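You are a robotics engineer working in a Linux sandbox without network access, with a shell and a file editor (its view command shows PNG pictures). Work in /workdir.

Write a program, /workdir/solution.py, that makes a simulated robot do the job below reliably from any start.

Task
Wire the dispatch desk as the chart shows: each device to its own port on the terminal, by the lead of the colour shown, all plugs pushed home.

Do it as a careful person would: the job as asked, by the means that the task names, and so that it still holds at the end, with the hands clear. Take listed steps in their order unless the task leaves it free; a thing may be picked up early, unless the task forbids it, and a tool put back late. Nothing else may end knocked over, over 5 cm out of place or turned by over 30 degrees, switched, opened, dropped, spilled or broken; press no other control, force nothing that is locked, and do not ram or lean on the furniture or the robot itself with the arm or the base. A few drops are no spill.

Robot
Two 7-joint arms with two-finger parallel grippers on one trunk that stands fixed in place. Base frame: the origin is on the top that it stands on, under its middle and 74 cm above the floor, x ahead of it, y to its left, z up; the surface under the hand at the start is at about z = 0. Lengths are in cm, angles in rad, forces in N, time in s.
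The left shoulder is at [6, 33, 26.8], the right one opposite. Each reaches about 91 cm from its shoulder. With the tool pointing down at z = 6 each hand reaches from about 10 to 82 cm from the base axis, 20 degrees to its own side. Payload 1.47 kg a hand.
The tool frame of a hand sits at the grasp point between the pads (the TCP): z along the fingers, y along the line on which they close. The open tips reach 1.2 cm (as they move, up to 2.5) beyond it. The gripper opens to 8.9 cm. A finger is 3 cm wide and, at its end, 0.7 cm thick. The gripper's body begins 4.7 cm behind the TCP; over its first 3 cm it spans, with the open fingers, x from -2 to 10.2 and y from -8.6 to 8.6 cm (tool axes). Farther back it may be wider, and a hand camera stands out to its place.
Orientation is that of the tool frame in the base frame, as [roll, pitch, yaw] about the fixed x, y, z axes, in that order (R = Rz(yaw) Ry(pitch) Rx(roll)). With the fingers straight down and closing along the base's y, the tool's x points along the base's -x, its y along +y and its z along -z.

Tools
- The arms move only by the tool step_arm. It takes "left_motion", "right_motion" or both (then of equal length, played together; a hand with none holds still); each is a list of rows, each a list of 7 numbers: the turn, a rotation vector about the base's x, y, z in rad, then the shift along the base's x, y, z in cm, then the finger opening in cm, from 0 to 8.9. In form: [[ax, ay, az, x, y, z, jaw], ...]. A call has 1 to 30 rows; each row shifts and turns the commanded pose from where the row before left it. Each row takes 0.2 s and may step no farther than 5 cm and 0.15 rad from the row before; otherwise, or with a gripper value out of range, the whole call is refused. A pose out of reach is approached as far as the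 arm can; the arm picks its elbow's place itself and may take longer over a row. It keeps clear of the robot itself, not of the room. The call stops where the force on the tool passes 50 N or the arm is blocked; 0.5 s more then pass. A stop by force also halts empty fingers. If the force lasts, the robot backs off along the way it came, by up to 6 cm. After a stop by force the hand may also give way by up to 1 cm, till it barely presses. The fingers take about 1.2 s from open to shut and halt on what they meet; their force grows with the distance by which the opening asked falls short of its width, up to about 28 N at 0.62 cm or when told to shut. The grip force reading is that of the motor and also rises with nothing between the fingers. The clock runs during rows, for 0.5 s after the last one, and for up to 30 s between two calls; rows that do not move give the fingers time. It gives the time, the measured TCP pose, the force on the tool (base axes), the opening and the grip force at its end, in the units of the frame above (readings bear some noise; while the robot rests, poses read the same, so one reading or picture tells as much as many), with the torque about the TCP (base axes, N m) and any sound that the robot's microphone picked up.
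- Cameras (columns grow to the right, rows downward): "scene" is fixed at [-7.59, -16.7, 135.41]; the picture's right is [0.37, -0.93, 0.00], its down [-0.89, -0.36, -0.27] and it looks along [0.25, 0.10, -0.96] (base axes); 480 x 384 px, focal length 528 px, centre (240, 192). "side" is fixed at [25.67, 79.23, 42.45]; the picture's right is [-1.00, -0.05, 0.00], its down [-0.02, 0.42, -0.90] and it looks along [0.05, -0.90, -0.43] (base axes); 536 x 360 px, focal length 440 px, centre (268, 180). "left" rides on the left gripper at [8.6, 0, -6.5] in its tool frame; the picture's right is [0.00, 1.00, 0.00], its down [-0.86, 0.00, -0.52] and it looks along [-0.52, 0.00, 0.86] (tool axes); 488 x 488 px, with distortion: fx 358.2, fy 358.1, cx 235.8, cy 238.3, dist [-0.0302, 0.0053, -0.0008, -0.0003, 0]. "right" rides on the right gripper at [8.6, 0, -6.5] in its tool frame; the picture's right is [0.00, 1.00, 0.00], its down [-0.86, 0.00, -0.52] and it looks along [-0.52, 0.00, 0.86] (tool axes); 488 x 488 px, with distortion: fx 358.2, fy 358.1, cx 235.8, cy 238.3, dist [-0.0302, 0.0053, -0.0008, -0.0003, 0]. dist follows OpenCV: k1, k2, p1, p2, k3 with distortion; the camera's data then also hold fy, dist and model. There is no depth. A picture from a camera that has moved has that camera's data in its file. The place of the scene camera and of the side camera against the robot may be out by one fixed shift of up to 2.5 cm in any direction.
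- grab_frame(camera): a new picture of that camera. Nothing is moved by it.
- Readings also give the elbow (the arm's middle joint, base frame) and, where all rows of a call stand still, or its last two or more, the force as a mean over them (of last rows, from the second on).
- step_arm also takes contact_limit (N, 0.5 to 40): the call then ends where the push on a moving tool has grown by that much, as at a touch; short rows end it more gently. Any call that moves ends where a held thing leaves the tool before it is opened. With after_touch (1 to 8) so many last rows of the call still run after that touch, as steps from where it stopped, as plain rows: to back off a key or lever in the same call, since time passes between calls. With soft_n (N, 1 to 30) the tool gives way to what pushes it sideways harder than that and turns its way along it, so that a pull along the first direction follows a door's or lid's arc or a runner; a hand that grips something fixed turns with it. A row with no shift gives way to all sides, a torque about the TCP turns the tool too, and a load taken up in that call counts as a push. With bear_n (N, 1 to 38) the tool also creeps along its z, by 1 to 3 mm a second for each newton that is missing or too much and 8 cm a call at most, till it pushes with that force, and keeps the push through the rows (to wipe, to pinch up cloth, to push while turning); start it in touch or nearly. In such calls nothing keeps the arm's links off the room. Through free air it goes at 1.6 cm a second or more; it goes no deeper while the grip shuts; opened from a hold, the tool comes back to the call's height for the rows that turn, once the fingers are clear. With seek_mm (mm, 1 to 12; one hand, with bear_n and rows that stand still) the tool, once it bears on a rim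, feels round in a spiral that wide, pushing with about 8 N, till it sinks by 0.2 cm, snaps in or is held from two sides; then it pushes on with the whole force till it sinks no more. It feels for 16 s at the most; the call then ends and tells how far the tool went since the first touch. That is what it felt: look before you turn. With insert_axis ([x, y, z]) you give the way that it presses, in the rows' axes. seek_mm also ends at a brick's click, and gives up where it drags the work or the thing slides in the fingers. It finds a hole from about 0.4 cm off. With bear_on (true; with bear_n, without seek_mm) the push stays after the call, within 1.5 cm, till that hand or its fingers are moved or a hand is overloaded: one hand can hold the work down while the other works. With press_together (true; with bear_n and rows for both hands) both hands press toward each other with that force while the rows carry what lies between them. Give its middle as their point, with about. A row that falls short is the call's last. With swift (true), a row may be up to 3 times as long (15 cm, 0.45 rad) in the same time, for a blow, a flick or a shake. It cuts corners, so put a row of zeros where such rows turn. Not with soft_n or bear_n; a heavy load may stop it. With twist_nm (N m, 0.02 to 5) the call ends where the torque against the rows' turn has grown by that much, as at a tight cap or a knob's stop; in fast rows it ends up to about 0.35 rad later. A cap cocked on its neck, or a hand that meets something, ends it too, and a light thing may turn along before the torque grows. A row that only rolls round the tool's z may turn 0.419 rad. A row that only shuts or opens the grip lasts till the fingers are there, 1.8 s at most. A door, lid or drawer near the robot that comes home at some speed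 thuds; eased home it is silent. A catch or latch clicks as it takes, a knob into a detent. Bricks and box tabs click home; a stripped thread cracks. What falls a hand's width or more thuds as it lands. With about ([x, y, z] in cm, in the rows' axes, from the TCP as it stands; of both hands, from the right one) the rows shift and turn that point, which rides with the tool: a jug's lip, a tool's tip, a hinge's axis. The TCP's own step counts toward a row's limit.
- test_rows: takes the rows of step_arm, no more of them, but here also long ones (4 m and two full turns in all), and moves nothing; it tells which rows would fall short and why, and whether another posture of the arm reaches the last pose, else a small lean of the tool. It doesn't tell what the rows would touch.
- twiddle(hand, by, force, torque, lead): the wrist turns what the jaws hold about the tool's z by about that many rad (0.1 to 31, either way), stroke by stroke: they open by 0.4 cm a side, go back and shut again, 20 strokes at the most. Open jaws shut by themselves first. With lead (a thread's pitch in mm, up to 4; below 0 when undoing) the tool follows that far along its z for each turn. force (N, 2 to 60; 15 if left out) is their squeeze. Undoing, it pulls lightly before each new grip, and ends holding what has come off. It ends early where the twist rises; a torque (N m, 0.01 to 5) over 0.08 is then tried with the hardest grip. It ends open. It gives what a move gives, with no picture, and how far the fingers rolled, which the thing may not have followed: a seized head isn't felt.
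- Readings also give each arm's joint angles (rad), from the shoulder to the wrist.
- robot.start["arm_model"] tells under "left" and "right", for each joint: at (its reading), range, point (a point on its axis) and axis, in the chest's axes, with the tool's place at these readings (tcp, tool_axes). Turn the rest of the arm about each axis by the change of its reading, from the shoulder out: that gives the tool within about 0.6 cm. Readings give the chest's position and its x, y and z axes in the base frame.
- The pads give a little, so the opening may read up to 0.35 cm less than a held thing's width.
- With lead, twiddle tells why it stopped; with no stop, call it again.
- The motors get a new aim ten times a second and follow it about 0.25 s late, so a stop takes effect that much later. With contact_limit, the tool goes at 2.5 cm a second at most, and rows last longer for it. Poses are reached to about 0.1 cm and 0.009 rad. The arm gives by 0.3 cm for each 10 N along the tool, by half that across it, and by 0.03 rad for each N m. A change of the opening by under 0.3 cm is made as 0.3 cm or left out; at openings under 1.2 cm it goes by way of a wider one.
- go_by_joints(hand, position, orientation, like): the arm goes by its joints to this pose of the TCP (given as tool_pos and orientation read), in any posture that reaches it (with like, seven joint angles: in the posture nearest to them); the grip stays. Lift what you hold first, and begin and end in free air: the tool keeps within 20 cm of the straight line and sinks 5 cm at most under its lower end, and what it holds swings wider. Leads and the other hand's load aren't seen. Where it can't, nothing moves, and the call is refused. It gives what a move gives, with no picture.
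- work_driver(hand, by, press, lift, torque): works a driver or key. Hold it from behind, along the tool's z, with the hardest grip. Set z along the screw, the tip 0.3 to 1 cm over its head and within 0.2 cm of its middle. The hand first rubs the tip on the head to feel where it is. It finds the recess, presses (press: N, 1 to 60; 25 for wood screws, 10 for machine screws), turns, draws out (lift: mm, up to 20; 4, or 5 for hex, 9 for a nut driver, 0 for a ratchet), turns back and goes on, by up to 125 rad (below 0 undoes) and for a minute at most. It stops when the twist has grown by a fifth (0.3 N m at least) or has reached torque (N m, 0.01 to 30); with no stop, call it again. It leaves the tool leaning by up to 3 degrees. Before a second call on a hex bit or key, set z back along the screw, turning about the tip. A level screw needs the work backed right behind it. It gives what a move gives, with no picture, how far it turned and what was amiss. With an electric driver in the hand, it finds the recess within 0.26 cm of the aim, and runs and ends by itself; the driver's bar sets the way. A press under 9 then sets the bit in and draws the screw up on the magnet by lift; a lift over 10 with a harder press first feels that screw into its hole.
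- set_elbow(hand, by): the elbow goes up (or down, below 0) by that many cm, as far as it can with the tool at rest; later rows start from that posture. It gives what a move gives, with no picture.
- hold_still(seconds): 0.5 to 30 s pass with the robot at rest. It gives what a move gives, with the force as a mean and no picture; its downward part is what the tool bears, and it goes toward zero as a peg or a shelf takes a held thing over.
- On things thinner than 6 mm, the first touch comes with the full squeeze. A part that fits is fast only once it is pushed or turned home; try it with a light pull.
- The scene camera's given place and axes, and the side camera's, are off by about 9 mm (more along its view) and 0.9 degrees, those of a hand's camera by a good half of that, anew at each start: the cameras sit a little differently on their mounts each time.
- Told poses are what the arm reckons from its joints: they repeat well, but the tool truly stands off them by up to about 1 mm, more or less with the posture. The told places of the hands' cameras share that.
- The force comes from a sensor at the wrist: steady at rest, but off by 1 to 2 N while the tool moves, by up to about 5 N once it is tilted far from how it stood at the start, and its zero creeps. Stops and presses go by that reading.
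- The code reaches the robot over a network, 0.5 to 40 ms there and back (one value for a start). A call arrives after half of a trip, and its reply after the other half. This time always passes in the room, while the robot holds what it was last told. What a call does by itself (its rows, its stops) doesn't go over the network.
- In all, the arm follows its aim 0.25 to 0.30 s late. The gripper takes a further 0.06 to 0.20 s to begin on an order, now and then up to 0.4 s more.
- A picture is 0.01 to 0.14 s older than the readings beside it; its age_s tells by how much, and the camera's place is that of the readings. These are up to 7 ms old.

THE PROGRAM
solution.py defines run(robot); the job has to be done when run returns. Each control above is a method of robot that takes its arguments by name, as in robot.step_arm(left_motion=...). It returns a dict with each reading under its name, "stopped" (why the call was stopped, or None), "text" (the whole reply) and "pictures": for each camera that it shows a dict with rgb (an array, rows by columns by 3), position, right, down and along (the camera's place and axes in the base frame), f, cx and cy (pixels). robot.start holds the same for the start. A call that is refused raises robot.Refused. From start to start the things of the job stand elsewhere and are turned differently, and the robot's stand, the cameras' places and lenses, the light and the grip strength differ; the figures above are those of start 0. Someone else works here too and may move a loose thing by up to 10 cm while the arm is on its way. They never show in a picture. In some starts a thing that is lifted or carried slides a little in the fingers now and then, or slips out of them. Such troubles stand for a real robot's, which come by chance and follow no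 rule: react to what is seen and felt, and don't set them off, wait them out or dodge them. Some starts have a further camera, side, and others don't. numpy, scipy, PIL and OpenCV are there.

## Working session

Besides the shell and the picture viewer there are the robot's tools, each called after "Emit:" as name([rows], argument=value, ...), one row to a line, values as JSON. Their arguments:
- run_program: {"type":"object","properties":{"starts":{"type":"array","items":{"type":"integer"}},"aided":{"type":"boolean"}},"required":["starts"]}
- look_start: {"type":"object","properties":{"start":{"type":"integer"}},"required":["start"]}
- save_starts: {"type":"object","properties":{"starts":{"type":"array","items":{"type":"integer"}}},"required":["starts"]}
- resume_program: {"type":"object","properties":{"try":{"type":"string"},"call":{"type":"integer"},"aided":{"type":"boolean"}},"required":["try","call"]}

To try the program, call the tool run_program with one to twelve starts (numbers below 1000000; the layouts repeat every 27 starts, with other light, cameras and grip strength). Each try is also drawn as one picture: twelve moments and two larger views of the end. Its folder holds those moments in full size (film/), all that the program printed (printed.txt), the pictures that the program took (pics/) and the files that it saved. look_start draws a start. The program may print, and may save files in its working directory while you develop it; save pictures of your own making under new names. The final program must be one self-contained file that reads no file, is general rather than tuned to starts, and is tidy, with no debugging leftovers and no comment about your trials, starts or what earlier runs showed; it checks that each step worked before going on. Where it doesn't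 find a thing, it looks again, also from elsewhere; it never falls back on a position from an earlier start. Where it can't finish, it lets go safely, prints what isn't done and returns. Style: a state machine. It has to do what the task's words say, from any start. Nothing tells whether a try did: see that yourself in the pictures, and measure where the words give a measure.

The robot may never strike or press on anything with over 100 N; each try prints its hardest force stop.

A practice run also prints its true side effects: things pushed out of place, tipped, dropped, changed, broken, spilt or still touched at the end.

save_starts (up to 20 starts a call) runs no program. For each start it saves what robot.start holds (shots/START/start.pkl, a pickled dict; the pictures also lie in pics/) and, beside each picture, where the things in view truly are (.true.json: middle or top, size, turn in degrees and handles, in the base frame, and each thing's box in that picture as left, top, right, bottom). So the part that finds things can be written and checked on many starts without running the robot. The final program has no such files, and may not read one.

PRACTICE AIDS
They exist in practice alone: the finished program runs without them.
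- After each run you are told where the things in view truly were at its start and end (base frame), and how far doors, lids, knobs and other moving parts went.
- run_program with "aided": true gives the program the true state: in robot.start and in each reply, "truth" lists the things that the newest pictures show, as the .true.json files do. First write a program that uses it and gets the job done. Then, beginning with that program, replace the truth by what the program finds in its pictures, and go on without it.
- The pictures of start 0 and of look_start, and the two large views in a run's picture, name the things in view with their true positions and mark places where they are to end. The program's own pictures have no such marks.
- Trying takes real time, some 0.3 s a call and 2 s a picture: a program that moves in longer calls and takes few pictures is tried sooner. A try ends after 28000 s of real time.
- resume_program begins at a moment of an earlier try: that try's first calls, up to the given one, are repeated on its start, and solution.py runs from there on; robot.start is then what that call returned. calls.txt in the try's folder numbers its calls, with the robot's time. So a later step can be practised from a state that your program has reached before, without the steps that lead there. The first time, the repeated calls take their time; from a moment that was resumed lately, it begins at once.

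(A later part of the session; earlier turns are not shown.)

```bash
cd /workdir; cat src/a_head.py src/c_rig.py src/f_model.py
```

```text
"""Wire the dispatch desk as its chart shows.

Lengths are in cm, angles in rad unless a name says degrees, forces in N. The base frame has x
ahead, y to the left and z up; the desk top is z = 0. A plug's heading is the direction in which
its nose points; the sockets face the robot, so a plug goes in at heading 0.
"""
from dataclasses import dataclass, field
from enum import Enum
from functools import cached_property

import cv2
import numpy as np
from scipy import ndimage, sparse
from scipy.optimize import least_squares
from scipy.sparse.csgraph import dijkstra
from scipy.spatial import cKDTree
from scipy.spatial.transform import Rotation

HANDS = ("left", "right")
SIDE = {"left": 1, "right": -1}
OTHER = {"left": "right", "right": "left"}
COLOURS = ("red", "yellow", "green", "blue", "white")
UP = np.array([0.0, 0.0, 1.0])

# The parts, as built.
BODY_HALF = np.array([1.5, 0.83, 0.8])    # plug body: along its axis, across, up
BODY_ROUNDING = 0.2
BOOT_END = 2.5                            # from the body's middle back to where the cable begins
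CABLE_RADIUS = 0.2
SOCKET_SIZE = {"slot": (1.35, 0.6), "round": (0.7, 0.7), "jack": (1.32, 0.92)}
NOSE_LENGTH = {"slot": 0.9, "round": 1.0, "jack": 1.3}
PORT_PITCH = 3.6
NODES = 13                                # points by which a lead is modelled
SAG_LENGTH = 9.0                          # a cable that leaves a socket sinks to the desk over about this

# The robot's feet on the desk: middle and radius.
BASE = {"left": np.array([6.0, 33.0]), "right": np.array([6.0, -33.0])}
FEET = ((BASE["left"], 6.4), (BASE["right"], 6.4), (np.zeros(2), 5.0))
SHOULDER = {"left": np.array([9.0, 23.5]), "right": np.array([9.0, -23.5])}    # its housing, on a parked arm

# The hand.
CAMERA_PLACE = np.array([8.6, 0.0, -6.5])
CAMERA_AXES = np.array([[0.0, 1.0, 0.0], [-0.85624, 0.0, -0.51658], [-0.51658, 0.0, 0.85624]])
FINGER_HALF_WIDTH = 1.6
JAW_WIDE = 8.9


def unit(heading):
    return np.array([np.cos(heading), np.sin(heading), 0.0])


def ramp(value, low, high):
    """0 at low, 1 at high, straight between and level beyond."""
    return np.clip((value - low) / (high - low), 0, 1)


def flat_unit(heading):
    return np.stack([np.cos(heading), np.sin(heading)], -1)


def wrap(angle):
    return (angle + np.pi) % (2 * np.pi) - np.pi


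def spin(axis, angle):
    return Rotation.from_euler(axis, angle).as_matrix()


def tool_axes(heading, lean=0.0, roll=0.0):
    """Tool pointing down with its camera behind it; lean swings the fingers toward the heading."""
    return spin("z", heading) @ spin("x", roll) @ spin("y", -lean) @ np.diag([-1.0, 1.0, -1.0])


def tip_reach(opening):
    """How far the finger tips stand beyond the TCP; the fingers swing on links 5.5 cm long."""
    return np.sqrt(5.5 ** 2 - (opening / 2 - 0.9) ** 2) - 3.13


def sample(image, uv, order=1):
    return ndimage.map_coordinates(image, [uv[..., 1], uv[..., 0]], order=order, mode="nearest")



# --------------------------------------------------------------------------------------- arms

TRAVEL_HEIGHT = 25.0


def pose(place, heading, lean=0.0, roll=0.0):
    """A pose of a tool as one vector: x, y, z, heading, lean, roll."""
    return np.r_[place, heading, lean, roll]


def moved(start, x=0.0, y=0.0, z=0.0):
    return start + [x, y, z, 0, 0, 0]


def backed(start, distance):
    """A pose drawn back along its fingers."""
    return moved(start, *(-distance * tool_axes(*start[3:])[:, 2]))


def raised(start):
    return moved(start, z=max(0.0, TRAVEL_HEIGHT - start[2]))


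class Rig:
    """The two arms: keeps track of what they were told, moves them and takes their pictures."""

    def __init__(self, robot):
        self.robot = robot
        self.reading = robot.start
        self.aim = {hand: np.zeros(6) for hand in HANDS}
        self.aim = {hand: self.measured(hand) for hand in HANDS}
        self.jaw = {hand: min(self.opening(hand), JAW_WIDE) for hand in HANDS}
        self.mount = {hand: np.zeros(6) for hand in HANDS}
        self.seat = {hand: (robot.start["pictures"][hand]["position"] - self.aim[hand][:3]) @ self.axes(hand)
                     for hand in HANDS}
        self.heard = ""

    def axes(self, hand):
        return Rotation.from_euler("xyz", self.reading[hand + "_orientation"]).as_matrix()

    def measured(self, hand):
        turned, near = self.axes(hand) @ tool_axes(0.0).T, self.aim[hand][3]
        if abs(turned[2, 1]) < 0.97:
            heading, roll, dip = Rotation.from_matrix(turned).as_euler("ZXY")
        else:    # for a hand on its side, heading and lean are one and the same
            heading, (roll, dip, _) = near, Rotation.from_matrix(spin("z", -near) @ turned).as_euler("XYZ")
        return pose(self.reading[hand + "_tool_pos"], near + wrap(heading - near), -dip, roll)

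    def opening(self, hand):
        return self.reading[hand + "_gripper_width"]

    def force(self, hand):
        return np.array(self.reading[hand + "_ft_force"], float)

    def look(self, hand):
        picture = self.robot.grab_frame(camera=hand)["pictures"][hand]
        return View(picture, self.seat[hand], self.mount[hand], self.opening(hand))

    def steps(self, hand, path, stride, turn):
        """The poses along a path from the hand's aim, at most stride and turn apart."""
        poses = [self.aim[hand]]
        for goal in path:
            gap = goal - poses[-1]
            count = max(np.linalg.norm(gap[:3]) / stride, np.abs(gap[3:]).sum() / turn, 1)
            poses.extend(np.linspace(poses[-1], goal, int(np.ceil(count)) + 1)[1:])
        return poses

    def rows(self, hand, poses):
        rows = []
        for before, after in zip(poses, poses[1:]):
            turn = Rotation.from_matrix(tool_axes(*after[3:]) @ tool_axes(*before[3:]).T).as_rotvec()
            rows.append([*turn.tolist(), *(after - before)[:3].tolist(), float(self.jaw[hand])])
        return rows

    def arc(self, hand, goal):
        """A path to the goal that keeps its distance from the arm's own foot."""
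        ends = np.array([self.aim[hand], goal])
        offsets = ends[:, :2] - BASE[hand]
        bearings, radii = np.arctan2(offsets[:, 1], offsets[:, 0]), np.linalg.norm(offsets, axis=1)
        path = np.linspace(*ends, 8)
        path[:, :2] = BASE[hand] + np.linspace(*radii, 8)[:, None] * flat_unit(np.linspace(*bearings, 8))
        return path[1:]

    def travel(self, hand, goal):
        """Rise, then go to the goal at travelling height or more, with the elbow up. False if it fails."""
        if self.aim[hand][2] < TRAVEL_HEIGHT - 1:
            self.move({hand: [raised(self.aim[hand])]})
        goal = raised(goal)
        bearing = np.arctan2(*(goal[:2] - BASE[hand])[::-1])
        twist = np.clip(SIDE[hand] * (goal[3] - bearing) - np.pi, -2.9, 2.9)
        try:
            self.reading = self.robot.go_by_joints(
                hand=hand, position=goal[:3].tolist(), like=[-SIDE[hand] * bearing, -0.2, 0.0, 2.3, 0.0, 1.0, twist],
                orientation=Rotation.from_matrix(tool_axes(*goal[3:])).as_euler("xyz").tolist())
        except self.robot.Refused:
            path = self.arc(hand, goal)
            return self.reaches(hand, path) and not self.move({hand: path})
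        self.heard += self.reading["text"]
        self.aim[hand] = goal
        self.settle(hand, self.reading["stopped"])
        return not self.reading["stopped"]

    def go(self, hand, goal, jaw):
        """Travel to a goal and come down on it from above, with the fingers at an opening. False if it fails."""
        if not self.travel(hand, goal):
            return False
        self.jaw[hand] = jaw
        return not self.move({hand: [goal] * 2})

    def park(self, hand):
        goal = pose([22.0, SIDE[hand] * 52.0, 38.0], SIDE[hand] * np.radians(70))
        if np.abs(goal - self.aim[hand]).max() > 0.5:
            self.travel(hand, goal)

    def settle(self, hand, stopped):
        """Take the measured pose for the aim where the two have parted."""
        gap = np.abs(self.measured(hand) - self.aim[hand])
        if stopped or (np.linalg.norm(self.force(hand)) < 5 and (gap[:3].max() > 0.22 or gap[3:].max() > 0.02)):
            self.aim[hand] = self.measured(hand)

    def reaches(self, hand, path):
        """Whether the arm can follow the whole path from where it stands."""
        poses = next(poses for stride in (5, 8, 12, 20, 400)
                     if len(poses := self.steps(hand, path, stride, stride / 20)) <= 31)
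        rows = self.rows(hand, poses)
        try:
            return "short" not in self.robot.test_rows(**{hand + "_motion": rows})["text"]
        except self.robot.Refused:
            return False

    def move(self, paths, stride=4.5, **options):
        """Play a path of poses for one hand or both; returns why it was stopped, or None."""
        poses = {hand: self.steps(hand, path, stride, 0.13) for hand, path in paths.items()}
        length = max(len(steps) for steps in poses.values())
        for steps in poses.values():
            steps.extend([steps[-1]] * (length - len(steps)))
        for first in range(0, length - 1, 30):
            parts = {hand: steps[first:first + 31] for hand, steps in poses.items()}
            motions = {hand + "_motion": self.rows(hand, part) for hand, part in parts.items()}
            self.reading = self.robot.step_arm(**motions, **options)
            self.heard += self.reading["text"]
            stopped = self.reading["stopped"]
            if "out of reach" in self.reading["text"] or "would meet" in self.reading["text"]:
                stopped = stopped or "out of reach"
            for hand, part in parts.items():
                self.aim[hand] = part[-1]
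                self.settle(hand, stopped or "bear_n" in options)
            if stopped:
                return stopped
        return None

    def wait(self, hand, rows, **options):
        return self.move({hand: [self.aim[hand]] * rows}, **options)

    def set_jaw(self, hand, opening):
        self.jaw[hand] = opening
        return self.wait(hand, 1)


# ------------------------------------------------------------------- models of lead and hand

STIFFNESS = 2000.0       # a cable's bending stiffness, and ...
PLUG_DRAG = 30.0         # ... a plug's friction and ...
PIN_DRAG = 150.0         # ... the friction under a seated lead, all against the friction of 1 cm of cable
DEVICE_HEIGHT = 14.0
GRIP_JAW = 2.6
GRIP_LEAN = np.radians(12)
GRIP_BACK = 0.6          # the pads' middle stands this far behind the middle of the plug's body
LIFT = 5.0               # clears the seated plugs
WRIST_HEIGHT = 27.0      # above the finger tips

# Corners of the hand at GRIP_JAW: forward, sideways and up from the middle of the finger tips.
HAND_CORNERS = np.array([(ahead, sign * aside, above) for sign in (1, -1) for aheads, aside, above in (
    ((-1.6, 1.6), 2.0, 0.0), ((-0.8, 0.8), 2.75, 0.8), ((-1.7, 1.7), 3.4, 3.8), ((-2.0, 2.0), 6.3, 6.8),
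    ((-3.7, 3.7), 3.0, 9.5), ((-2.0, 2.0), 6.3, 9.5), ((5.8,), 2.0, 11.5), ((-11.0,), 2.0, 9.5),
    ((-11.0, 5.8), 4.0, 15.0), ((-5.0, 5.0), 5.0, 22.0), ((-5.0, 5.0), 5.0, 30.0)) for ahead in aheads])


def refined(lines, times):
    """Polylines (along the last axis but one) with each stretch cut into so many parts."""
    count = lines.shape[-2]
    marks = np.linspace(0, count - 1, (count - 1) * times + 1)
    weights = np.maximum(0, 1 - np.abs(marks[:, None] - np.arange(count)))
    return weights @ lines


def directions(nodes):
    steps = np.diff(nodes, axis=-2)
    return np.unwrap(np.arctan2(steps[..., 1], steps[..., 0]))


def dragged(nodes, held, tracks, seated, pins):
    """The shapes that a lead takes while one of its nodes is led along each of the tracks.

    The lead is a stiff rod that slides on the desk. tracks holds x, y and the turn since the
    start for each step; seated lists the nodes that sit in a socket; pins is a tree of the
    points at which other leads press it down.
    """
    count = len(nodes) - 1
    length = np.linalg.norm(np.diff(nodes, axis=0), axis=1).mean()
    start = directions(nodes)
    index = np.arange(count + 1)
    lever = length * ((index[:count] < index[:, None]) * 1.0 - (index[:count] < held))
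    bending = np.diff(np.eye(count), axis=0)
    bending = STIFFNESS / length * bending.T @ bending
    friction = np.r_[PLUG_DRAG, np.full(count - 1, length), PLUG_DRAG]
    clamp, turning = np.zeros(count), np.zeros(count)
    for node in (held, *seated):
        friction *= 0.1 + 0.9 * ramp(np.abs(index - node) * length, 6.0, 14.0)
        clamp[min(node, count - 1)] = 20 * STIFFNESS
    turning[min(held, count - 1)] = 1
    anchored = np.isin(index, seated)
    angles = np.tile(start, (len(tracks), 1))
    shapes = [np.tile(nodes, (len(tracks), 1, 1))]
    for step in tracks.transpose(1, 0, 2)[1:]:
        rest = np.where(anchored[:, None], nodes, shapes[-1])
        drag = friction + PIN_DRAG * ramp(pins.query(rest, distance_upper_bound=length)[0], length, 0.0)
        for _ in range(5):
            slip = step[:, None, :2] + lever @ flat_unit(angles) - rest
            weights = np.where(anchored, 60.0, drag / (np.linalg.norm(slip, axis=2) + 0.15))
            pull = lever.T @ (weights[..., None] * slip)
            slope = (np.sum(pull * flat_unit(angles + np.pi / 2), 2) + angles @ bending
                     + clamp * (angles - start - turning * step[:, 2:]))
            curve = (lever.T * weights[:, None]) @ lever * np.cos(angles[:, None] - angles[..., None])
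            curve += bending + np.eye(count) * (clamp + np.linalg.norm(pull, axis=2))[:, None]
            angles = angles - np.linalg.solve(curve, slope[..., None])[..., 0]
        shapes.append(step[:, None, :2] + lever @ flat_unit(angles))
    return np.stack(shapes, 1)


def grip_poses(spots, lean=0.0, roll=0.0, floor=0.1, back=0.0):
    """Tool poses for gripping at spots (x, y, heading), with the lowest corner of a finger at floor."""
    height = floor + FINGER_HALF_WIDTH * np.sin(lean) + (GRIP_JAW / 2 + 0.7) * abs(np.sin(roll))
    offset = [-back, 0, height] - tip_reach(2 * BODY_HALF[1]) * tool_axes(0.0, lean, roll)[:, 2]
    heading = spots[..., 2]
    places = spots[..., :2] + offset[0] * flat_unit(heading) + offset[1] * flat_unit(heading + np.pi / 2)
    return np.stack(np.broadcast_arrays(places[..., 0], places[..., 1], offset[2], heading, lean, roll), -1)


def pinch_pose(centre, back, lean, roll):
    """The tool pose for taking a plug in the air that points at the devices."""
    tips = centre + spin("x", roll) @ [-back, 0.0, -0.45]
    return backed(pose(tips, 0.0, lean, roll), tip_reach(2 * BODY_HALF[1]))


def hand_points(poses, corners):
    turns = Rotation.from_euler("ZXY", poses.reshape(-1, 6)[:, [3, 5, 4]] * [1, 1, -1]).as_matrix()
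    points = (corners - [0, 0, tip_reach(GRIP_JAW)]) @ turns.transpose(0, 2, 1)
    return poses[..., None, :3] + points.reshape(poses.shape[:-1] + (-1, 3))


def hand_room(poses, row):
    """How far the hand stays from the devices and from the robot's feet."""
    x, y, z = np.moveaxis(hand_points(poses, HAND_CORNERS), -1, 0)
    rooms = [np.max([row.face_x - x, z - DEVICE_HEIGHT, row.span[0] - y, y - row.span[1]], 0)]
    rooms += [np.hypot(x - foot[0], y - foot[1]) - radius - 1.0 for foot, radius in FEET]
    return np.min(rooms, (0, -1))


def arm_strain(hand, poses):
    """0 for poses that an arm takes with ease, 1 and more for those at the end of its range."""
    wrist = hand_points(poses, np.array([[0.0, 0.0, WRIST_HEIGHT]]))[..., 0, :2]
    reach = np.linalg.norm(wrist - BASE[hand], axis=-1)
    corners = hand_points(poses, HAND_CORNERS)[..., :2]
    spare = np.min([np.linalg.norm(corners - part[OTHER[hand]], axis=-1) for part in (BASE, SHOULDER)], (0, -1))
    twist = np.degrees(SIDE[hand] * (poses[..., 3] - np.arctan2(*np.moveaxis(wrist - BASE[hand], -1, 0)[::-1])))
    return (2 * ramp(reach, 20.5, 17.0) + 2 * ramp(reach, 67, 73) + 2 * ramp(spare, 8.5, 6.5)
            + 0.3 * ramp(twist, 0, -45) + 2 * ramp(twist, -45, -70) + 2 * ramp(twist, 260, 350))
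```

```bash
cd /workdir; cat src/g_plan.py
```

```text
# ----------------------------------------------------------------------------------- planning

SHIFT_COST = 0.7
IDLE_SHIFT = 2.2         # added to the cost of a shift that gains next to nothing
AIM_GAP = 4.0            # from the plug's body to the device, where the aim is taken
SWEEP = 0.5              # the cost of dragging a cable across another lead's loose plug
HOOK = 1.0               # the cost of drawing a plug through under a seated cable that hangs low
LINK = 2.0               # the cost of carrying a lead over a loose one that lies on it, which links the two
BURIAL = 4.0             # the cost of a seated lead that lies on a loose one close to the devices

# Shifts that are weighed, as x, y and turn: short ones all round, and long pulls toward a plug's own side.
SHIFTS = np.array([[*(far * flat_unit(way)), turn] for far, turn in ((5, 0), (10, -0.5), (10, 0.5), (17, 0))
                   for way in np.radians(np.arange(0, 360, 30))])
PULLS = np.array([[x, y, 0.0] for x in (-12, -6, 0, 6, 12) for y in (22, 30, 38)])
DOUBTS = np.array([[0, 0, 0], [-1, 0, -0.25], [-1, 0, 0.25]])    # how a plug may lie off its expected spot


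@dataclass
class Move:
    """One grip and carry: into a socket, or to a better place on the desk."""
    cost: float
    hindrance: float         # how much other leads are in the fingers' way
    hand: str
    lead: Lead
    plug: Plug               # None for a grip on the cable
    spot: np.ndarray         # x, y and the hand's heading at the grip
    style: dict              # the arguments of grip_poses
    way: np.ndarray          # the spots through which the grip is carried
    lift: float
    shape: np.ndarray        # how the lead is expected to lie afterwards
    socket: Socket = None    # the socket to plug into

    @property
    def grip(self):
        return grip_poses(self.spot, **self.style)

    @property
    def carry(self):
        return [moved(step, z=self.lift) for step in grip_poses(np.vstack([self.spot, self.way[1:]]), **self.style)]

    @property
    def ending(self):
        return moved(self.carry[-1], x=AIM_GAP, z=-LIFT / 2) if self.socket else moved(self.carry[-1], z=-self.lift)

    def grips_like(self, other):
        return self.hand == other.hand and np.abs(self.grip[3:] - other.grip[3:]).max() < 0.15


@dataclass
class Setback:
    """A move that has been tried, and how much it speaks against the same grip or the same carry."""
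    move: Move
    weight: float
    at_grip: bool

    def against(self, move):
        tried = self.move
        if move.lead.colour != tried.lead.colour:
            return 0.0
        weary = 0.0
        if move.socket is None and tried.socket is None:
            weary = 0.16 + 0.8 * ramp(np.linalg.norm(move.shape - tried.lead.nodes, axis=1).mean(), 5.0, 2.0)
        if np.linalg.norm(move.spot[:2] - tried.spot[:2]) > 2.5:
            return weary
        if self.at_grip:
            return weary + self.weight * (2.0 if move.grips_like(tried) else 1.2)
        if move.socket is not tried.socket:
            return weary
        same_way = np.linalg.norm((move.way - tried.way)[:, :2], axis=1).max() < 4.0
        return weary + self.weight * (1.0 + 0.5 * same_way + 0.5 * move.grips_like(tried))


class Planner:
    """Weighs the next moves. Costs count roughly the further moves that they are likely to cause."""

    def __init__(self, row, leads, setbacks):
        self.row = row
        self.setbacks = setbacks
        self.leads = leads
        self.trees = {lead.colour: cKDTree(lead.path[:, :2]) for lead in leads}

    def moves(self):
        """All the moves worth trying, the best first."""
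        moves = []
        for lead in self.leads:
            for end in lead.loose_ends:
                if lead.plugs[end].quality:
                    moves += self.priced(lead, self.insertions(lead, end))
        waiting = min(moves, key=lambda move: move.cost).lead if moves else None
        for lead in self.leads:
            for move in self.priced(lead, self.shifts(lead, waiting)) if lead.loose_ends else []:
                move.cost += IDLE_SHIFT * (move.cost > -0.15)
                moves.append(move)
        return sorted(moves, key=lambda move: move.cost)

    def priced(self, lead, moves):
        """The moves, with their costs counted from the lead's present trouble; a doubtful move's gain counts less."""
        present = self.trouble(lead, lead.nodes[None], lead.loose_ends)[0]
        for move in moves:
            change = move.cost - present
            doubt = move.hindrance + sum(setback.against(move) for setback in self.setbacks)
            move.cost = doubt + max(change, change * np.exp(-doubt / 2))
            yield move

    def others(self, lead):
        return [other for other in self.leads if other is not lead]

    def covers(self, lead):
        """The seated leads that lie on a lead."""
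        return [other for other in self.others(lead) if other.colour in lead.under and other.seated_ends]

    def distance(self, other, points):
        return self.trees[other.colour].query(points, distance_upper_bound=8.0)[0]

    def nearest(self, other, points):
        """How far another lead is from the points, and how high it runs there if it is within a finger's sweep."""
        gaps, index = self.trees[other.colour].query(points, distance_upper_bound=3.5)
        return gaps, np.r_[other.path[:, 2], 0][index]

    def plug_spots(self, lead, shapes, end):
        """Where the plug at one end of the shapes lies; its heading counts the turn that it needs."""
        angles = directions(shapes)
        chord = shapes[..., -1, :] - shapes[..., 0, :]
        bearing = np.arctan2(chord[..., 0], -chord[..., 1]) - np.pi / 2
        excess = angles.mean(-1) - bearing
        for seated in lead.seated_ends:
            excess = angles[..., -1] if seated else angles[..., 0] + np.pi
        angles = angles - 2 * np.pi * np.round(excess / (2 * np.pi))[..., None]
        heading = angles[..., -1] if end else angles[..., 0] + np.pi
        return np.concatenate([shapes[..., -end, :], heading[..., None]], -1)

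    def clutter(self, lead, spots, back, doubt):
        """How much other leads hinder the fingers at the spots: those that lie flat, and those that stand higher."""
        flat, high = np.zeros(len(spots)), np.zeros(len(spots))
        for other in self.others(lead):
            points = other.solid
            offsets = points[:, :2] - spots[:, None, :2]
            along = np.abs(np.sum(offsets * flat_unit(spots[:, None, 2]), 2) + back)
            aside = np.abs(np.sum(offsets * flat_unit(spots[:, None, 2] + np.pi / 2), 2))
            raised = points[:, 2] > 0.55
            gap = np.maximum(along - FINGER_HALF_WIDTH, aside - np.where(points[:, 2] > 1.2, 2.6, 2.0))
            near = ramp(gap, 0.45 + doubt, 0.15 - 0.5 * doubt)
            on_top = (other.colour in lead.under) & (aside < 0.6)
            flat = np.maximum(flat, near.max(1))
            high = np.maximum(high, (near * (raised | on_top)).max(1))
        return flat, high

    def plug_trouble(self, lead, shapes, end):
        """How hard it would be to take the plug at one end of the shapes straight to its socket."""
        spots = self.plug_spots(lead, shapes, end)
        astray = 0.2 * np.maximum(self.row.overhang(spots) + 5, 0)
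        poses = grip_poses(spots + DOUBTS[:, None], GRIP_LEAN, back=GRIP_BACK)
        strain = np.min([arm_strain(hand, poses) for hand in HANDS], 0)
        awkward = np.interp(strain, (0, 1, 1.9, 4), (0, 0.7, 2.3, 2.6)).mean(0)
        flat, high = self.clutter(lead, spots, GRIP_BACK, 1.5)
        room = hand_room(poses[0], self.row)
        parts = np.array([awkward, 1.5 * ramp(room, 2.5, -0.5), 0.2 * flat + 1.2 * high])
        return 0.7 * parts.max(0) + 0.3 * parts.sum(0) + astray + 0.2 * np.maximum(-room, 0)

    def pull(self, lead, shapes, end):
        """How far a plug has to go toward its own side; below 0 it would be pushed against its cable."""
        return (1 - 2 * end) * (self.row.of(lead.colour)[end].place[1] - shapes[..., -end, 1])

    def depth(self, points):
        """1 for points close to the devices, where seated cables hang in the air, 0 for those well out."""
        return ramp(points[..., 0], self.row.face_x - 18, self.row.face_x - 9)

    def in_the_way(self, points, lead):
        """How deep the points lie in the place that a lead will take once both its plugs are in."""
        left, right = (socket.place[1] for socket in self.row.of(lead.colour))
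        return np.max(self.depth(points) * (points[..., 1] < left + 2) * (points[..., 1] > right - 2), -1, initial=0.0)

    def trouble(self, lead, shapes, loose):
        """What a lead that lies in the shapes with these ends loose would still cost, itself and the others."""
        points = refined(shapes, 5)
        depth = self.depth(points)
        cost = ramp(points[:, 8:-8, 0].max(1), self.row.face_x - 5, self.row.face_x)
        troubles = {end: self.plug_trouble(lead, shapes, end) for end in loose}
        if len(loose) == 1:
            cost += 0.5 + troubles[loose[0]] + 0.4 * depth[:, -loose[0]]
        elif loose:
            pulls = [self.pull(lead, shapes, end) for end in loose]
            cost += np.min([troubles[end] + troubles[1 - end] * (0.2 + 0.8 * ramp(pulls[end], 12.0, 0.0))
                            + 2.5 * ramp(pulls[end], -8.0, -24.0) for end in loose], 0)
            cost += 1.2 * depth.mean(1) + 0.4 * depth.max(1)
        for other in self.others(lead):
            crossings = ramp(self.distance(other, points), 1.5, 0.4)
            beneath = other.colour in lead.under
            seated = bool(other.seated_ends) if beneath else len(loose) < 2
            cover = np.max(crossings * (0.55 + BURIAL * depth if seated else 0.25), 1)
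            if loose if beneath else other.loose_ends:
                doomed = self.in_the_way(other.path[other.path[:, 2] < 0.9], lead) * (seated and not beneath)
                cost += np.maximum(cover, BURIAL * doomed)
            for end in other.loose_ends:
                offsets = points - other.plugs[end].centre[:2]
                weight = (1.0 if other.seated_ends else 0.5) * (2 - len(loose) / 2)
                cost += 0.8 * weight * ramp(np.linalg.norm(offsets, axis=2).min(1), 4.0, 1.5)
                if not loose:
                    swept = np.unwrap(np.arctan2(offsets[..., 1], offsets[..., 0]))
                    cost += 0.4 * weight * (np.abs(swept[:, -1] - swept[:, 0]) > np.pi)
        return cost

    def relief(self, lead, shapes, waiting):
        """What a shift gains by making way for the lead that waits, and by moving plugs that could not be taken."""
        gain = np.zeros(len(shapes))
        if waiting and waiting is not lead and not lead.seated_ends:
            before, after = (self.in_the_way(refined(nodes, 3), waiting) for nodes in (lead.nodes, shapes))
            gain += BURIAL * (before - after)
        for end in lead.loose_ends:
            place = lead.plugs[end].centre[:2]
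            failed = sum(setback.weight for setback in self.setbacks if setback.move.lead.colour == lead.colour
                         and np.linalg.norm(setback.move.spot[:2] - place) < 2.5)
            failed += 2.0 * (not lead.plugs[end].quality)
            gain += min(failed, 2.5) * ramp(np.linalg.norm(shapes[:, -end] - place, axis=1), 2.0, 8.0)
        return gain

    def risk(self, lead, held, films, lifts):
        """What may go wrong while a lead is lifted and dragged through the shapes of each film."""
        overhang = np.maximum(self.row.overhang(films).max(2), 0)
        cost = 2 * (overhang.max(1) - overhang[:, 0])
        carried, points = refined(films[:, :, held], 4), refined(films, 3)
        aloft = np.abs(np.linspace(0, 1, points.shape[2]) - held / (NODES - 1)) * lead.length < 1.6 * lifts[:, None]
        tails = [end for end in lead.loose_ends if end * (NODES - 1) != held]
        for other in self.others(lead):
            if other.colour in lead.under:
                covered = lead.path[self.distance(other, lead.path[:, :2]) < 0.5, :2]
                nearest = np.linalg.norm(covered - films[0, 0, held], axis=1).min(initial=20.0)
                cost += 0.2 + ramp(lifts, 1.5, LIFT) * ramp(nearest, 14.0, 6.0) * (1.0 if other.loose_ends else 0.5)
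                cost += (LINK if other.loose_ends else 1.2) * (self.distance(other, carried).min(1) < 0.6)
            for end in other.loose_ends:
                gaps = np.linalg.norm(points - other.plugs[end].centre[:2], axis=3)
                swept = ramp(np.where(aloft[:, None], 9.0, gaps).min(2), 2.2, 1.2)
                cost += SWEEP * (swept.max(1) - swept[:, 0])
            for end in tails:
                gaps, heights = self.nearest(other, refined(films[:, :, -end], 3))
                if other in self.covers(lead):
                    snag = 0.3 + HOOK * ramp(heights, 2.2, 1.2)
                else:
                    snag = 0.12 + 0.4 * ramp(heights, 0.4, 2.0)
                cost += np.max(ramp(gaps, 2.0, 1.0) * snag, 1)
        for end in tails:
            trail = films[:, :, -end]
            cost += ramp(trail[..., 0].max(1) - np.maximum(trail[:, 0, 0], self.row.face_x - 4), 0.0, 4.0)
            for foot, radius in FEET:
                cost += 0.5 * ramp(np.linalg.norm(trail[:, 1:] - foot, axis=2).min(1), radius + 2, radius - 1)
        return cost

    def tautness(self, lead, held, tracks):
        """How much tighter than is good the cable between a seated plug and the grip would be drawn."""
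        worst = np.zeros(len(tracks))
        for end in lead.seated_ends:
            boot = lead.plugs[end].centre[:2] - [BOOT_END, 0]
            length = abs(held / (NODES - 1) - end) * lead.length - 2 * BOOT_END
            away = directions(lead.nodes)[min(held, NODES - 2)] + np.pi * (1 - end)
            slack = length - np.linalg.norm(tracks[..., :2] + BOOT_END * flat_unit(away + tracks[..., 2]) - boot, axis=2)
            worst = np.minimum(slack[:, 0], 3.0) - slack.min(1)
        return np.maximum(worst, 0)

    def outcomes(self, lead, held, ways, loose):
        """Cost, lift and final shape of a lead for each way of the held node."""
        tracks = refined(ways - [0, 0, ways[0, 0, 2]], 10)
        pins = [other.path[other.path[:, 2] < 0.7, :2] for other in self.covers(lead)]
        films = dragged(lead.nodes, held, tracks, [end * (NODES - 1) for end in lead.seated_ends],
                        cKDTree(np.vstack([np.empty((0, 2)), *pins])))
        low = loose == lead.loose_ends and (lead.under or 0 < held < NODES - 1)
        lifts = np.full(len(ways), 2.0 if low else LIFT)
        for other in self.others(lead):
            lifts = np.maximum(lifts, self.nearest(other, tracks[..., :2])[1].max(1) + 1.4)
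        travel = np.linalg.norm(np.diff(ways[..., :2], axis=1), axis=2).sum(1)
        costs = (self.trouble(lead, films[:, -1], loose) + self.risk(lead, held, films, lifts)
                 + self.tautness(lead, held, tracks) + 0.003 * travel)
        return costs, lifts, films[:, -1]

    def offers(self, lead, plug, ways, style, hindrance, costs, lifts, shapes, socket=None):
        """The best few of the ways for each hand that can take the grip."""
        room = hand_room(grip_poses(ways[0, 0], **style), self.row)
        if room < 0.15:
            return
        carries = grip_poses(refined(ways, 5), **style) + lifts[:, None, None] * np.eye(6)[2]
        costs = costs + ramp(room, 0.6, 0.15) + 3 * ramp(hand_room(carries[:, 1:], self.row).min(1), 0.6, -0.4)
        if socket is None:
            costs = costs + 3 * ramp(hand_room(grip_poses(ways[:, -1], **style), self.row), 1.0, 0.0)
        for hand in HANDS:
            strain = arm_strain(hand, carries).max(1)
            for best in np.argsort(costs + strain)[:3]:
                if strain[best] < 1.8:
                    yield Move(costs[best] + strain[best], hindrance, hand, lead, plug, ways[best, 0], style,
                               ways[best], lifts[best], shapes[best], socket)

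    def insertions(self, lead, end):
        plug, socket, side = lead.plugs[end], self.row.of(lead.colour)[end], 1 - 2 * end
        heading = self.plug_spots(lead, lead.nodes, end)[2]
        start = np.r_[plug.centre[:2], heading + wrap(plug.heading - heading)]
        goal = np.array([socket.place[0] - BODY_HALF[0] - AIM_GAP, socket.place[1], 0.0])
        ways = [np.linspace(start, goal, 4)]
        for depth in (9, 13, 17, 21, 25):
            for beyond in (-10, 0, 8, 16):
                turn = np.array([self.row.face_x - depth, goal[1] + side * beyond, 0.6 * start[2]])
                lane = np.array([turn[0], start[1] + np.clip((turn[1] - start[1]) / 3, -10, 10), start[2]])
                ways.append([start, lane, turn, goal])
        ways = np.array(ways)
        home = np.concatenate([ways, ways[:, -1:] + [AIM_GAP, 0, 0]], 1)
        costs, *rest = self.outcomes(lead, end * (NODES - 1), home, [e for e in lead.loose_ends if e != end])
        if not lead.seated_ends:
            costs += 4 * ramp(self.pull(lead, lead.nodes, end), -8.0, -24.0) - 0.6
        flat, high = (part[0] for part in self.clutter(lead, start[None], GRIP_BACK, 0.0))
        floor = max(plug.centre[2] - BODY_HALF[2], 0.45 if flat > 0.2 else 0.1)
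        style = dict(lean=GRIP_LEAN, floor=floor, back=GRIP_BACK)
        return self.offers(lead, plug, ways, style, 0.15 * flat + 2 * high, costs - 0.5, *rest, socket)

    def shifts(self, lead, waiting):
        nodes = lead.nodes
        for held in (0, 2, 3, 4, 5, 6, 7, 8, 9, 10, 12):
            end = {0: 0, NODES - 1: 1}.get(held)
            plug = None if end is None else lead.plugs[end]
            if any(abs(held - end * (NODES - 1)) < 5 for end in lead.seated_ends) or (plug and not plug.quality):
                continue
            if plug:
                start, steps = np.r_[plug.centre[:2], plug.heading], np.vstack([SHIFTS, PULLS * (1 - 2 * end)])
            else:
                start, steps = np.r_[nodes[held], directions(nodes)[held - 1:held + 1].mean()], SHIFTS
            ways = np.stack([np.tile(start, (len(steps), 1)), start + steps], 1)
            costs, lifts, shapes = self.outcomes(lead, held, ways, lead.loose_ends)
            flat, high = (part[0] for part in self.clutter(lead, start[None], 0.0, 0.0))
            hindrance = 2 * high + (0.15 if plug else 2.0) * flat
            costs += SHIFT_COST + 0.25 * (plug is None) - self.relief(lead, shapes, waiting)
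            for end in lead.loose_ends:
                inward = (nodes[held] - nodes[-end]) / max(np.linalg.norm(nodes[held] - nodes[-end]), 1.0)
                costs += 0.05 * np.maximum(-steps[:, :2] @ inward, 0)
            for heading in wrap(start[2]) + np.pi * np.array([-1, 0, 1]):
                for roll in np.radians((0, -16, 16, -22, 22, -28, 28) if plug else (0,)):
                    floor = 0.08 if not plug else 0.45 if flat > 0.2 and not roll else 0.1
                    yield from self.offers(lead, plug, ways + [0, 0, heading - start[2]], dict(roll=roll, floor=floor),
                                           hindrance, costs + 1.5 * roll ** 2, lifts, shapes)
```

```bash
cd /workdir; cat dev/x_log.py dev/x_run.py dev/x_exp.py dev/e_lib.py dev/e1.py dev/mk_resume.py; diff dev/src_029/h_job.py src/h_job.py | head -5; ls dev; ls
```

```text
# ---- development logging
import pickle, time
LOG = open('log.txt', 'w', buffering=1)
np.set_printoptions(precision=2, suppress=True, linewidth=200)
def log(*a): print(*a, file=LOG)
class Spy:
    def __init__(s, robot):
        s._r = robot; s.start = robot.start; s.Refused = robot.Refused; s.n = 0; s.last = robot.start; s.tag = ''; s.calls = 0
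        if 'left' not in s.start.get('pictures', {}) or 'right' not in s.start['pictures']:
            s.start = {**s.start, 'pictures': {h: robot.grab_frame(camera=h)['pictures'][h] for h in HANDS}}
    def grab_frame(s, camera):
        r = s._r.grab_frame(camera=camera); s.calls += 1
        pic = dict(r['pictures'][camera])
        name = f'p{s.n:03d}_{camera}{"_" + s.tag if s.tag else ""}'; s.n += 1
        rgb = pic.pop('rgb'); pic['png'] = cv2.imencode('.png', np.asarray(rgb)[..., ::-1])[1]
        pickle.dump(dict(pic=pic, state={k: v for k, v in s.last.items() if k not in ('pictures', 'truth')}, truth=r.get('truth')), open(name + '.pkl', 'wb'))
        log('   pic', name)
        return r
    def test_rows(s, **kw):
        s.calls += 1
        s.tested = 'refused'; r = s._r.test_rows(**kw); s.tested = r['text']
        return r
    def __getattr__(s, name):
        f = getattr(s._r, name)
        def call(**kw):
            t = time.time(); l = s.last = f(**kw); s.calls += 1
            hands = [h for h in HANDS if h + '_motion' in kw or kw.get('hand') == h]
            opts = {k: v for k, v in kw.items() if 'motion' not in k}
            for h in hands:
                ax = Rotation.from_euler('xyz', l[h + '_orientation']).as_matrix()
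                hd, rl, dp = Rotation.from_matrix(ax @ tool_axes(0.0).T).as_euler('ZXY', degrees=True)
                log(f"   #{s.calls} [{l['clock']}] {name if name != 'step_arm' else ''}{h[0]} {l[h+'_tool_pos']} h{hd:.1f} l{-dp:.1f} r{rl:.1f} F{l[h+'_ft_force']} w{l[h+'_gripper_width']} q{np.round(l[h+'_joint angles'],1).tolist()} {opts or ''} {l['stopped'] or ''} ({time.time()-t:.0f}s)")
            extra = [t for t in l['text'].split('\n') if t.strip() and not t.startswith(('clock', 'left_', 'right_', 'chest', 'left joints', 'right joints'))]
            if extra: log('       ', extra)
            return l
        return call


import copy, traceback
def _wrap(name):
    f = getattr(Job, name)
    def g(self):
        spy = self.rig.robot; spy.tag = name; t = time.time()
        log(f'== {name}')
        out = f(self) if name != 'look' or time.time() - T0 < CAP else State.FINISH
        if name == 'survey':
            pickle.dump(dict(self.rig.mount), open('mounts.pkl', 'wb')); log('   sockets', [s.place.round(2).tolist() for s in self.row.sockets] if self.row else None)
        if name == 'look':
            log('   leads', [(l.colour, round(float(l.length), 1), l.loose_ends, l.under or '', [round(float(p.quality), 2) for p in l.plugs]) for l in self.leads])
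        if name == 'plan' and out == State.APPROACH:
            m = self.move
            tag = f"{m.lead.colour[0]}{'I' if m.socket else 'p' if m.plug else 'c'}{m.hand[0].upper()}{abs(round(np.degrees(m.style.get('roll', 0)))) or ''}"
            log(f'   MOVE {self.rounds[State.PLAN]} {tag} cost {m.cost:.2f} way {(m.way * [1, 1, 57.3]).round(0).tolist()} style {({k: round(float(v), 2) for k, v in m.style.items()})} lift {m.lift:.1f} clock {spy.last["clock"]} real {time.time() - T0:.0f} call {spy.calls}')
            SEQ.append(tag)
            plain = lambda l: dict(colour=l.colour, path=l.path, under=l.under, plugs=[(p.centre, p.axes, p.socket is not None) for p in l.plugs])
            pickle.dump(dict(sockets=[dict(vars(s)) for s in self.row.sockets], leads=[plain(l) for l in self.leads], pic=spy.n, tag=tag, colour=m.lead.colour, way=m.way, shape=m.shape, cost=m.cost), open(f'm{self.rounds[State.PLAN]:02d}.pkl', 'wb'))
        EXPECT = dict(approach=['grip'], grip=['carry'], carry=['aim', 'put_down'], turn=[], aim=['insert'], insert=['release'], check=['check', 'finish', 'look'], look=['plan'], plan=['approach'], survey=['chart'], chart=['look'], press=[])
        if name in EXPECT and out.value not in EXPECT[name]: SEQ.append(f'!{name}>{out.value}')
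        elif name == 'insert' and not self.move.socket.snapped: SEQ.append('!nosnap')
        elif name == 'carry' and self.move.socket and out.value != 'aim': SEQ.append('!stop')
        return out
    setattr(Job, name, g)
CAP = 7500; SEQ = []; T0 = time.time()
for _s in State: _wrap(_s.value)
_fit = fit_plug
def fit_plug(views, colour, guess, spread):
    p = _fit(views, colour, guess, spread)
    if len(views) == 1:
        log('   fit', colour, 'q%.2f' % p.quality, p.centre, 'd', (p.centre - guess.centre) @ guess.axes, np.degrees(Rotation.from_matrix(guess.axes.T @ p.axes).as_rotvec()))
    return p
_grip = fit_gripped_plug
def fit_gripped_plug(view, colour, guess):
    p = _grip(view, colour, guess)
    if colour == 'white':
        log('   fit', colour, 'q%.2f' % p.quality, p.centre, 'd', (p.centre - guess.centre) @ guess.axes, np.degrees(Rotation.from_matrix(guess.axes.T @ p.axes).as_rotvec()))
    return p
_reaches = Rig.reaches
def reaches(self, hand, path):
    ok = _reaches(self, hand, path)
    if not ok: log('   refused', hand, [(p * [1, 1, 1, 57.3, 57.3, 57.3]).round().astype(int).tolist() for p in path[-7:]], self.robot.tested[:300])
    return ok
Rig.reaches = reaches
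def run(robot):
    spy = Spy(robot)
    try:
        Job(spy).run()
    except Exception:
        log(traceback.format_exc()); print(traceback.format_exc()[-400:])
    print(' '.join(SEQ), 'clock %.0f real %.0f' % (spy.last['clock'], time.time() - T0))

def run(robot):
    spy = Spy(robot); job = Job(spy); rig = job.rig
    job.row = Row([Socket(np.array([39.0, 0, 3.4]), 'slot')])
    real = Rig.opening
    Rig.opening = lambda s, h: 1.7 if s.jaw.get(h) == 0 else real(s, h)
    cases = CASES[int(robot.start['left_tool_pos'][0] * 100) % 1]
    for hand, y, sense in cases:
        rig.park(OTHER[hand])
        socket = Socket(np.array([39.0, y, 3.4]), 'slot', sense=sense)
        g = pinch_pose(np.array([30.0, y, 6.0]), 1.4, GRIP_LEAN, 0.0)
        rig.go(hand, g, 0.0)
        job.held = Plug(np.array([30.0, y, 6.0]), np.eye(3)).seen_from(g)
        job.move = Move(0, 0, hand, None, True, None, {}, None, 0, None, socket)
        log('CASE', hand, y, sense); t = spy.last['clock']
        print(hand, y, sense, job.turn(), round(spy.last['clock'] - t))
CASES = [[('left', 6, 1), ('right', 0, 1), ('right', -6, -1), ('left', 13, -1), ('left', 30, 1), ('right', -37, 1), ('left', -17, 1), ('right', 6, 1)]]
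rig = job.rig
def get(colour):
    job.look()
    return next(l for l in job.leads if l.colour == colour)
def take_plug(colour, end, hand, roll, half=0, lead=None):
    lead = lead or get(colour); plug = lead.plugs[end]
    spot = np.r_[plug.centre[:2], plug.heading + np.pi * half]
    job.move = Move(0, 0, hand, lead, plug, spot, dict(roll=np.radians(roll), floor=0.1), np.array([spot, spot]), 5.0, lead.nodes)
    rig.park(OTHER[hand]); log('travel', rig.travel(hand, job.move.grip))
    log('approach', job.approach()); log('grip', job.grip(), 'WIDTH', rig.opening(hand))
    print('grip', colour, end, roll, 'width', rig.opening(hand))
    return job.move
def snap(hand, tag):
    rig.robot.tag = tag; rig.look(hand)
def roll_to(move, spot, roll, over=None, jaw=2.45):
    hand = move.hand; r = np.radians(roll)
    end = grip_poses(spot, roll=r, floor=-0.1)
    rig.move({hand: [moved(rig.aim[hand], z=0.6)]}, stride=0.3)
    rig.move({hand: [moved(move.grip, z=5), moved(grip_poses(spot, **move.style), z=5)]}, stride=0.5, contact_limit=6)
    if over:
        rig.move({hand: [moved(grip_poses(spot, roll=np.radians(over)), z=9)]}, stride=0.5)
    rig.move({hand: [moved(end, z=4)]}, stride=0.5, contact_limit=6)
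    snap(hand, 'rolled')
    rig.move({hand: [end]}, stride=0.5, contact_limit=4)
    snap(hand, 'down')
    rig.set_jaw(hand, jaw); rig.wait(hand, 2)
    snap(hand, 'open')
    out = -tool_axes(*rig.aim[hand][3:])[:, 2] * [1, 1, 0]; out = out / np.linalg.norm(out)
    away = moved(rig.aim[hand], *(2.5 * out + 0.1 * UP))
    rig.move({hand: [away]}, stride=0.3)
    snap(hand, 'away')
    rig.move({hand: [moved(away, z=4), moved(grip_poses(spot), z=7)]}, stride=1.0)
    snap(hand, 'above')
def front_pass(colour, end, giver):
    lead = get(colour); plug = lead.plugs[end]; socket = job.row.of(colour)[end]
    spot = np.r_[plug.centre[:2], plug.heading]
    move = job.move = Move(0, 0, giver, lead, plug, spot, dict(lean=0.0, floor=0.2, back=-2.15), np.array([spot, spot]), 5.0, lead.nodes)
    rig.park(OTHER[giver]); rig.travel(giver, move.grip)
    log('approach', job.approach()); job.take(giver, move.grip, 0.6); print('front width', rig.opening(giver)); job.held = Plug(job.held.centre, spin('z', job.held.heading)).seen_from(job.taken)
    move.socket = socket
    centre = np.array([29.0, 4.0 * SIDE[giver], 11.0]); taker = OTHER[giver]
    rig.move({giver: [moved(rig.aim[giver], z=0.6)]}, stride=0.3)
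    rig.move({giver: [moved(rig.aim[giver], z=5), job.holding_pose(centre)]}, stride=0.5, contact_limit=6)
    snap(giver, 'held'); print('carried width', rig.opening(giver)); assert rig.opening(giver) > 1.4
    aside = {hand: raised(pose(centre + [0, 20 * SIDE[hand], 0], 0.0)) for hand in HANDS}
    rig.travel(taker, aside[taker])
    print('pass', job.pass_over(centre, np.radians(45), 1.2, GRIP_LEAN), rig.opening(taker))
    snap(taker, 'passed')
    rig.move({giver: [aside[giver]]}, stride=1.5); rig.park(giver)
    rig.move({taker: [job.holding_pose(centre)]}, stride=0.5, contact_limit=10)
    job.taken = grip_poses(spot, GRIP_LEAN); job.awry = False; job.rounds[State.AIM] = 0
    state = State.AIM
    while state is not State.LOOK and state is not State.FINISH:
        state = getattr(job, state.value)()
    print('socket', socket)
def shift_plug(colour, end, hand, goal):
    m = take_plug(colour, end, hand, 28); m.way = np.array([m.spot, goal])
    job.carry(); job.put_down(); job.release()
shift_plug('red', 0, 'left', [22.0, 14.0, 1.2])
front_pass('red', 0, 'left')
"""mk_resume.py RUN MOVE maxmoves 'python code using job': builds a solution.py that resumes before that move's plan"""
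import sys,pickle,re,os,numpy as np
run='/workdir/runs/'+sys.argv[1]; k=int(sys.argv[2]); d=pickle.load(open(f'{run}/m{k:02d}.pkl','rb')); m=pickle.load(open(run+'/mounts.pkl','rb'))
call=int(re.search(rf'MOVE {k} .* call (\d+)',open(run+'/log.txt').read()).group(1))
calls=[l.split() for l in open(run+'/calls.txt') if l[0].isdigit()]
call=max(int(c[0]) for c in calls if int(c[0])<=call and c[-1]=='grab_frame')
so=[{**{k:v for k,v in s.items() if k not in('turn','turns')},'place':s['place'].tolist(),'kind':str(s['kind']),'filled':bool(s['filled']),'snapped':bool(s['snapped']),'misses':int(s.get('misses',0))} for s in d['sockets']]
code=sys.argv[4] if len(sys.argv)>4 else 'pass'
open('/workdir/dev/x_res.py','w').write(f'''
PLAN_LIMIT = {int(sys.argv[3])+1}
def _resume(job):
    job.rig.mount = {{h: np.array(v) for h, v in { {h:m[h].tolist() for h in ('left','right')} }.items()}}
    pickle.dump(dict(job.rig.mount), open('mounts.pkl', 'wb'))
    job.row = Row([Socket(**{{**s, 'place': np.array(s['place'])}}) for s in {so}])
    exec({code!r}, {{**globals(), 'job': job}})
    state = State.LOOK
    while state:
        state = getattr(job, state.value)()
Job.run = _resume
''')
os.system('python3 /workdir/dev/build.py /workdir/dev/x_log.py /workdir/dev/x_run.py /workdir/dev/x_res.py'); print('resume at call',call)
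11a12,15
> PASS_BACK = 1.4          # a grip this far back leaves the front of the plug's body to the other hand
> PASS_GRIPS = ((-2.15, 0.0), (PASS_BACK, GRIP_LEAN))    # back and lean: of the helping hand, of the first hand
> PASS_ROLLS = np.radians((45, 90))                      # each hand's, toward its own side
> PASS_JAW = 3.2
ba.pkl
ba.py
base.py
build.py
burials.py
data.py
e1.py
e_lib.py
ed.py
fails.py
finger.py
finger2.py
geo.py
hand.pkl
ins.sh
lay.pkl
ld.py
lg.sh
mk_hand.py
mk_lay.py
mk_resume.py
mock.sh
mont.py
mounts.pkl
multi.py
near.py
pics.py
rolled.py
seq.py
src_014
src_021
src_022
src_025
src_029
t_ba.py
t_cal.py
t_grips.py
t_hand.py
t_hand2.py
t_inhand.py
t_inhand2.py
t_inhand3.py
t_kinds.py
t_leads.py
t_move.py
t_plan.py
t_pre.py
t_refit.py
t_rod.py
t_sock2.py
t_tilt.py
t_white.py
v
x_collect.py
x_exp.py
x_log.py
x_res.py
x_run.py
x_state.py
x_turn.py
dev
pics
runs
shots
solution.py
src
start0
```

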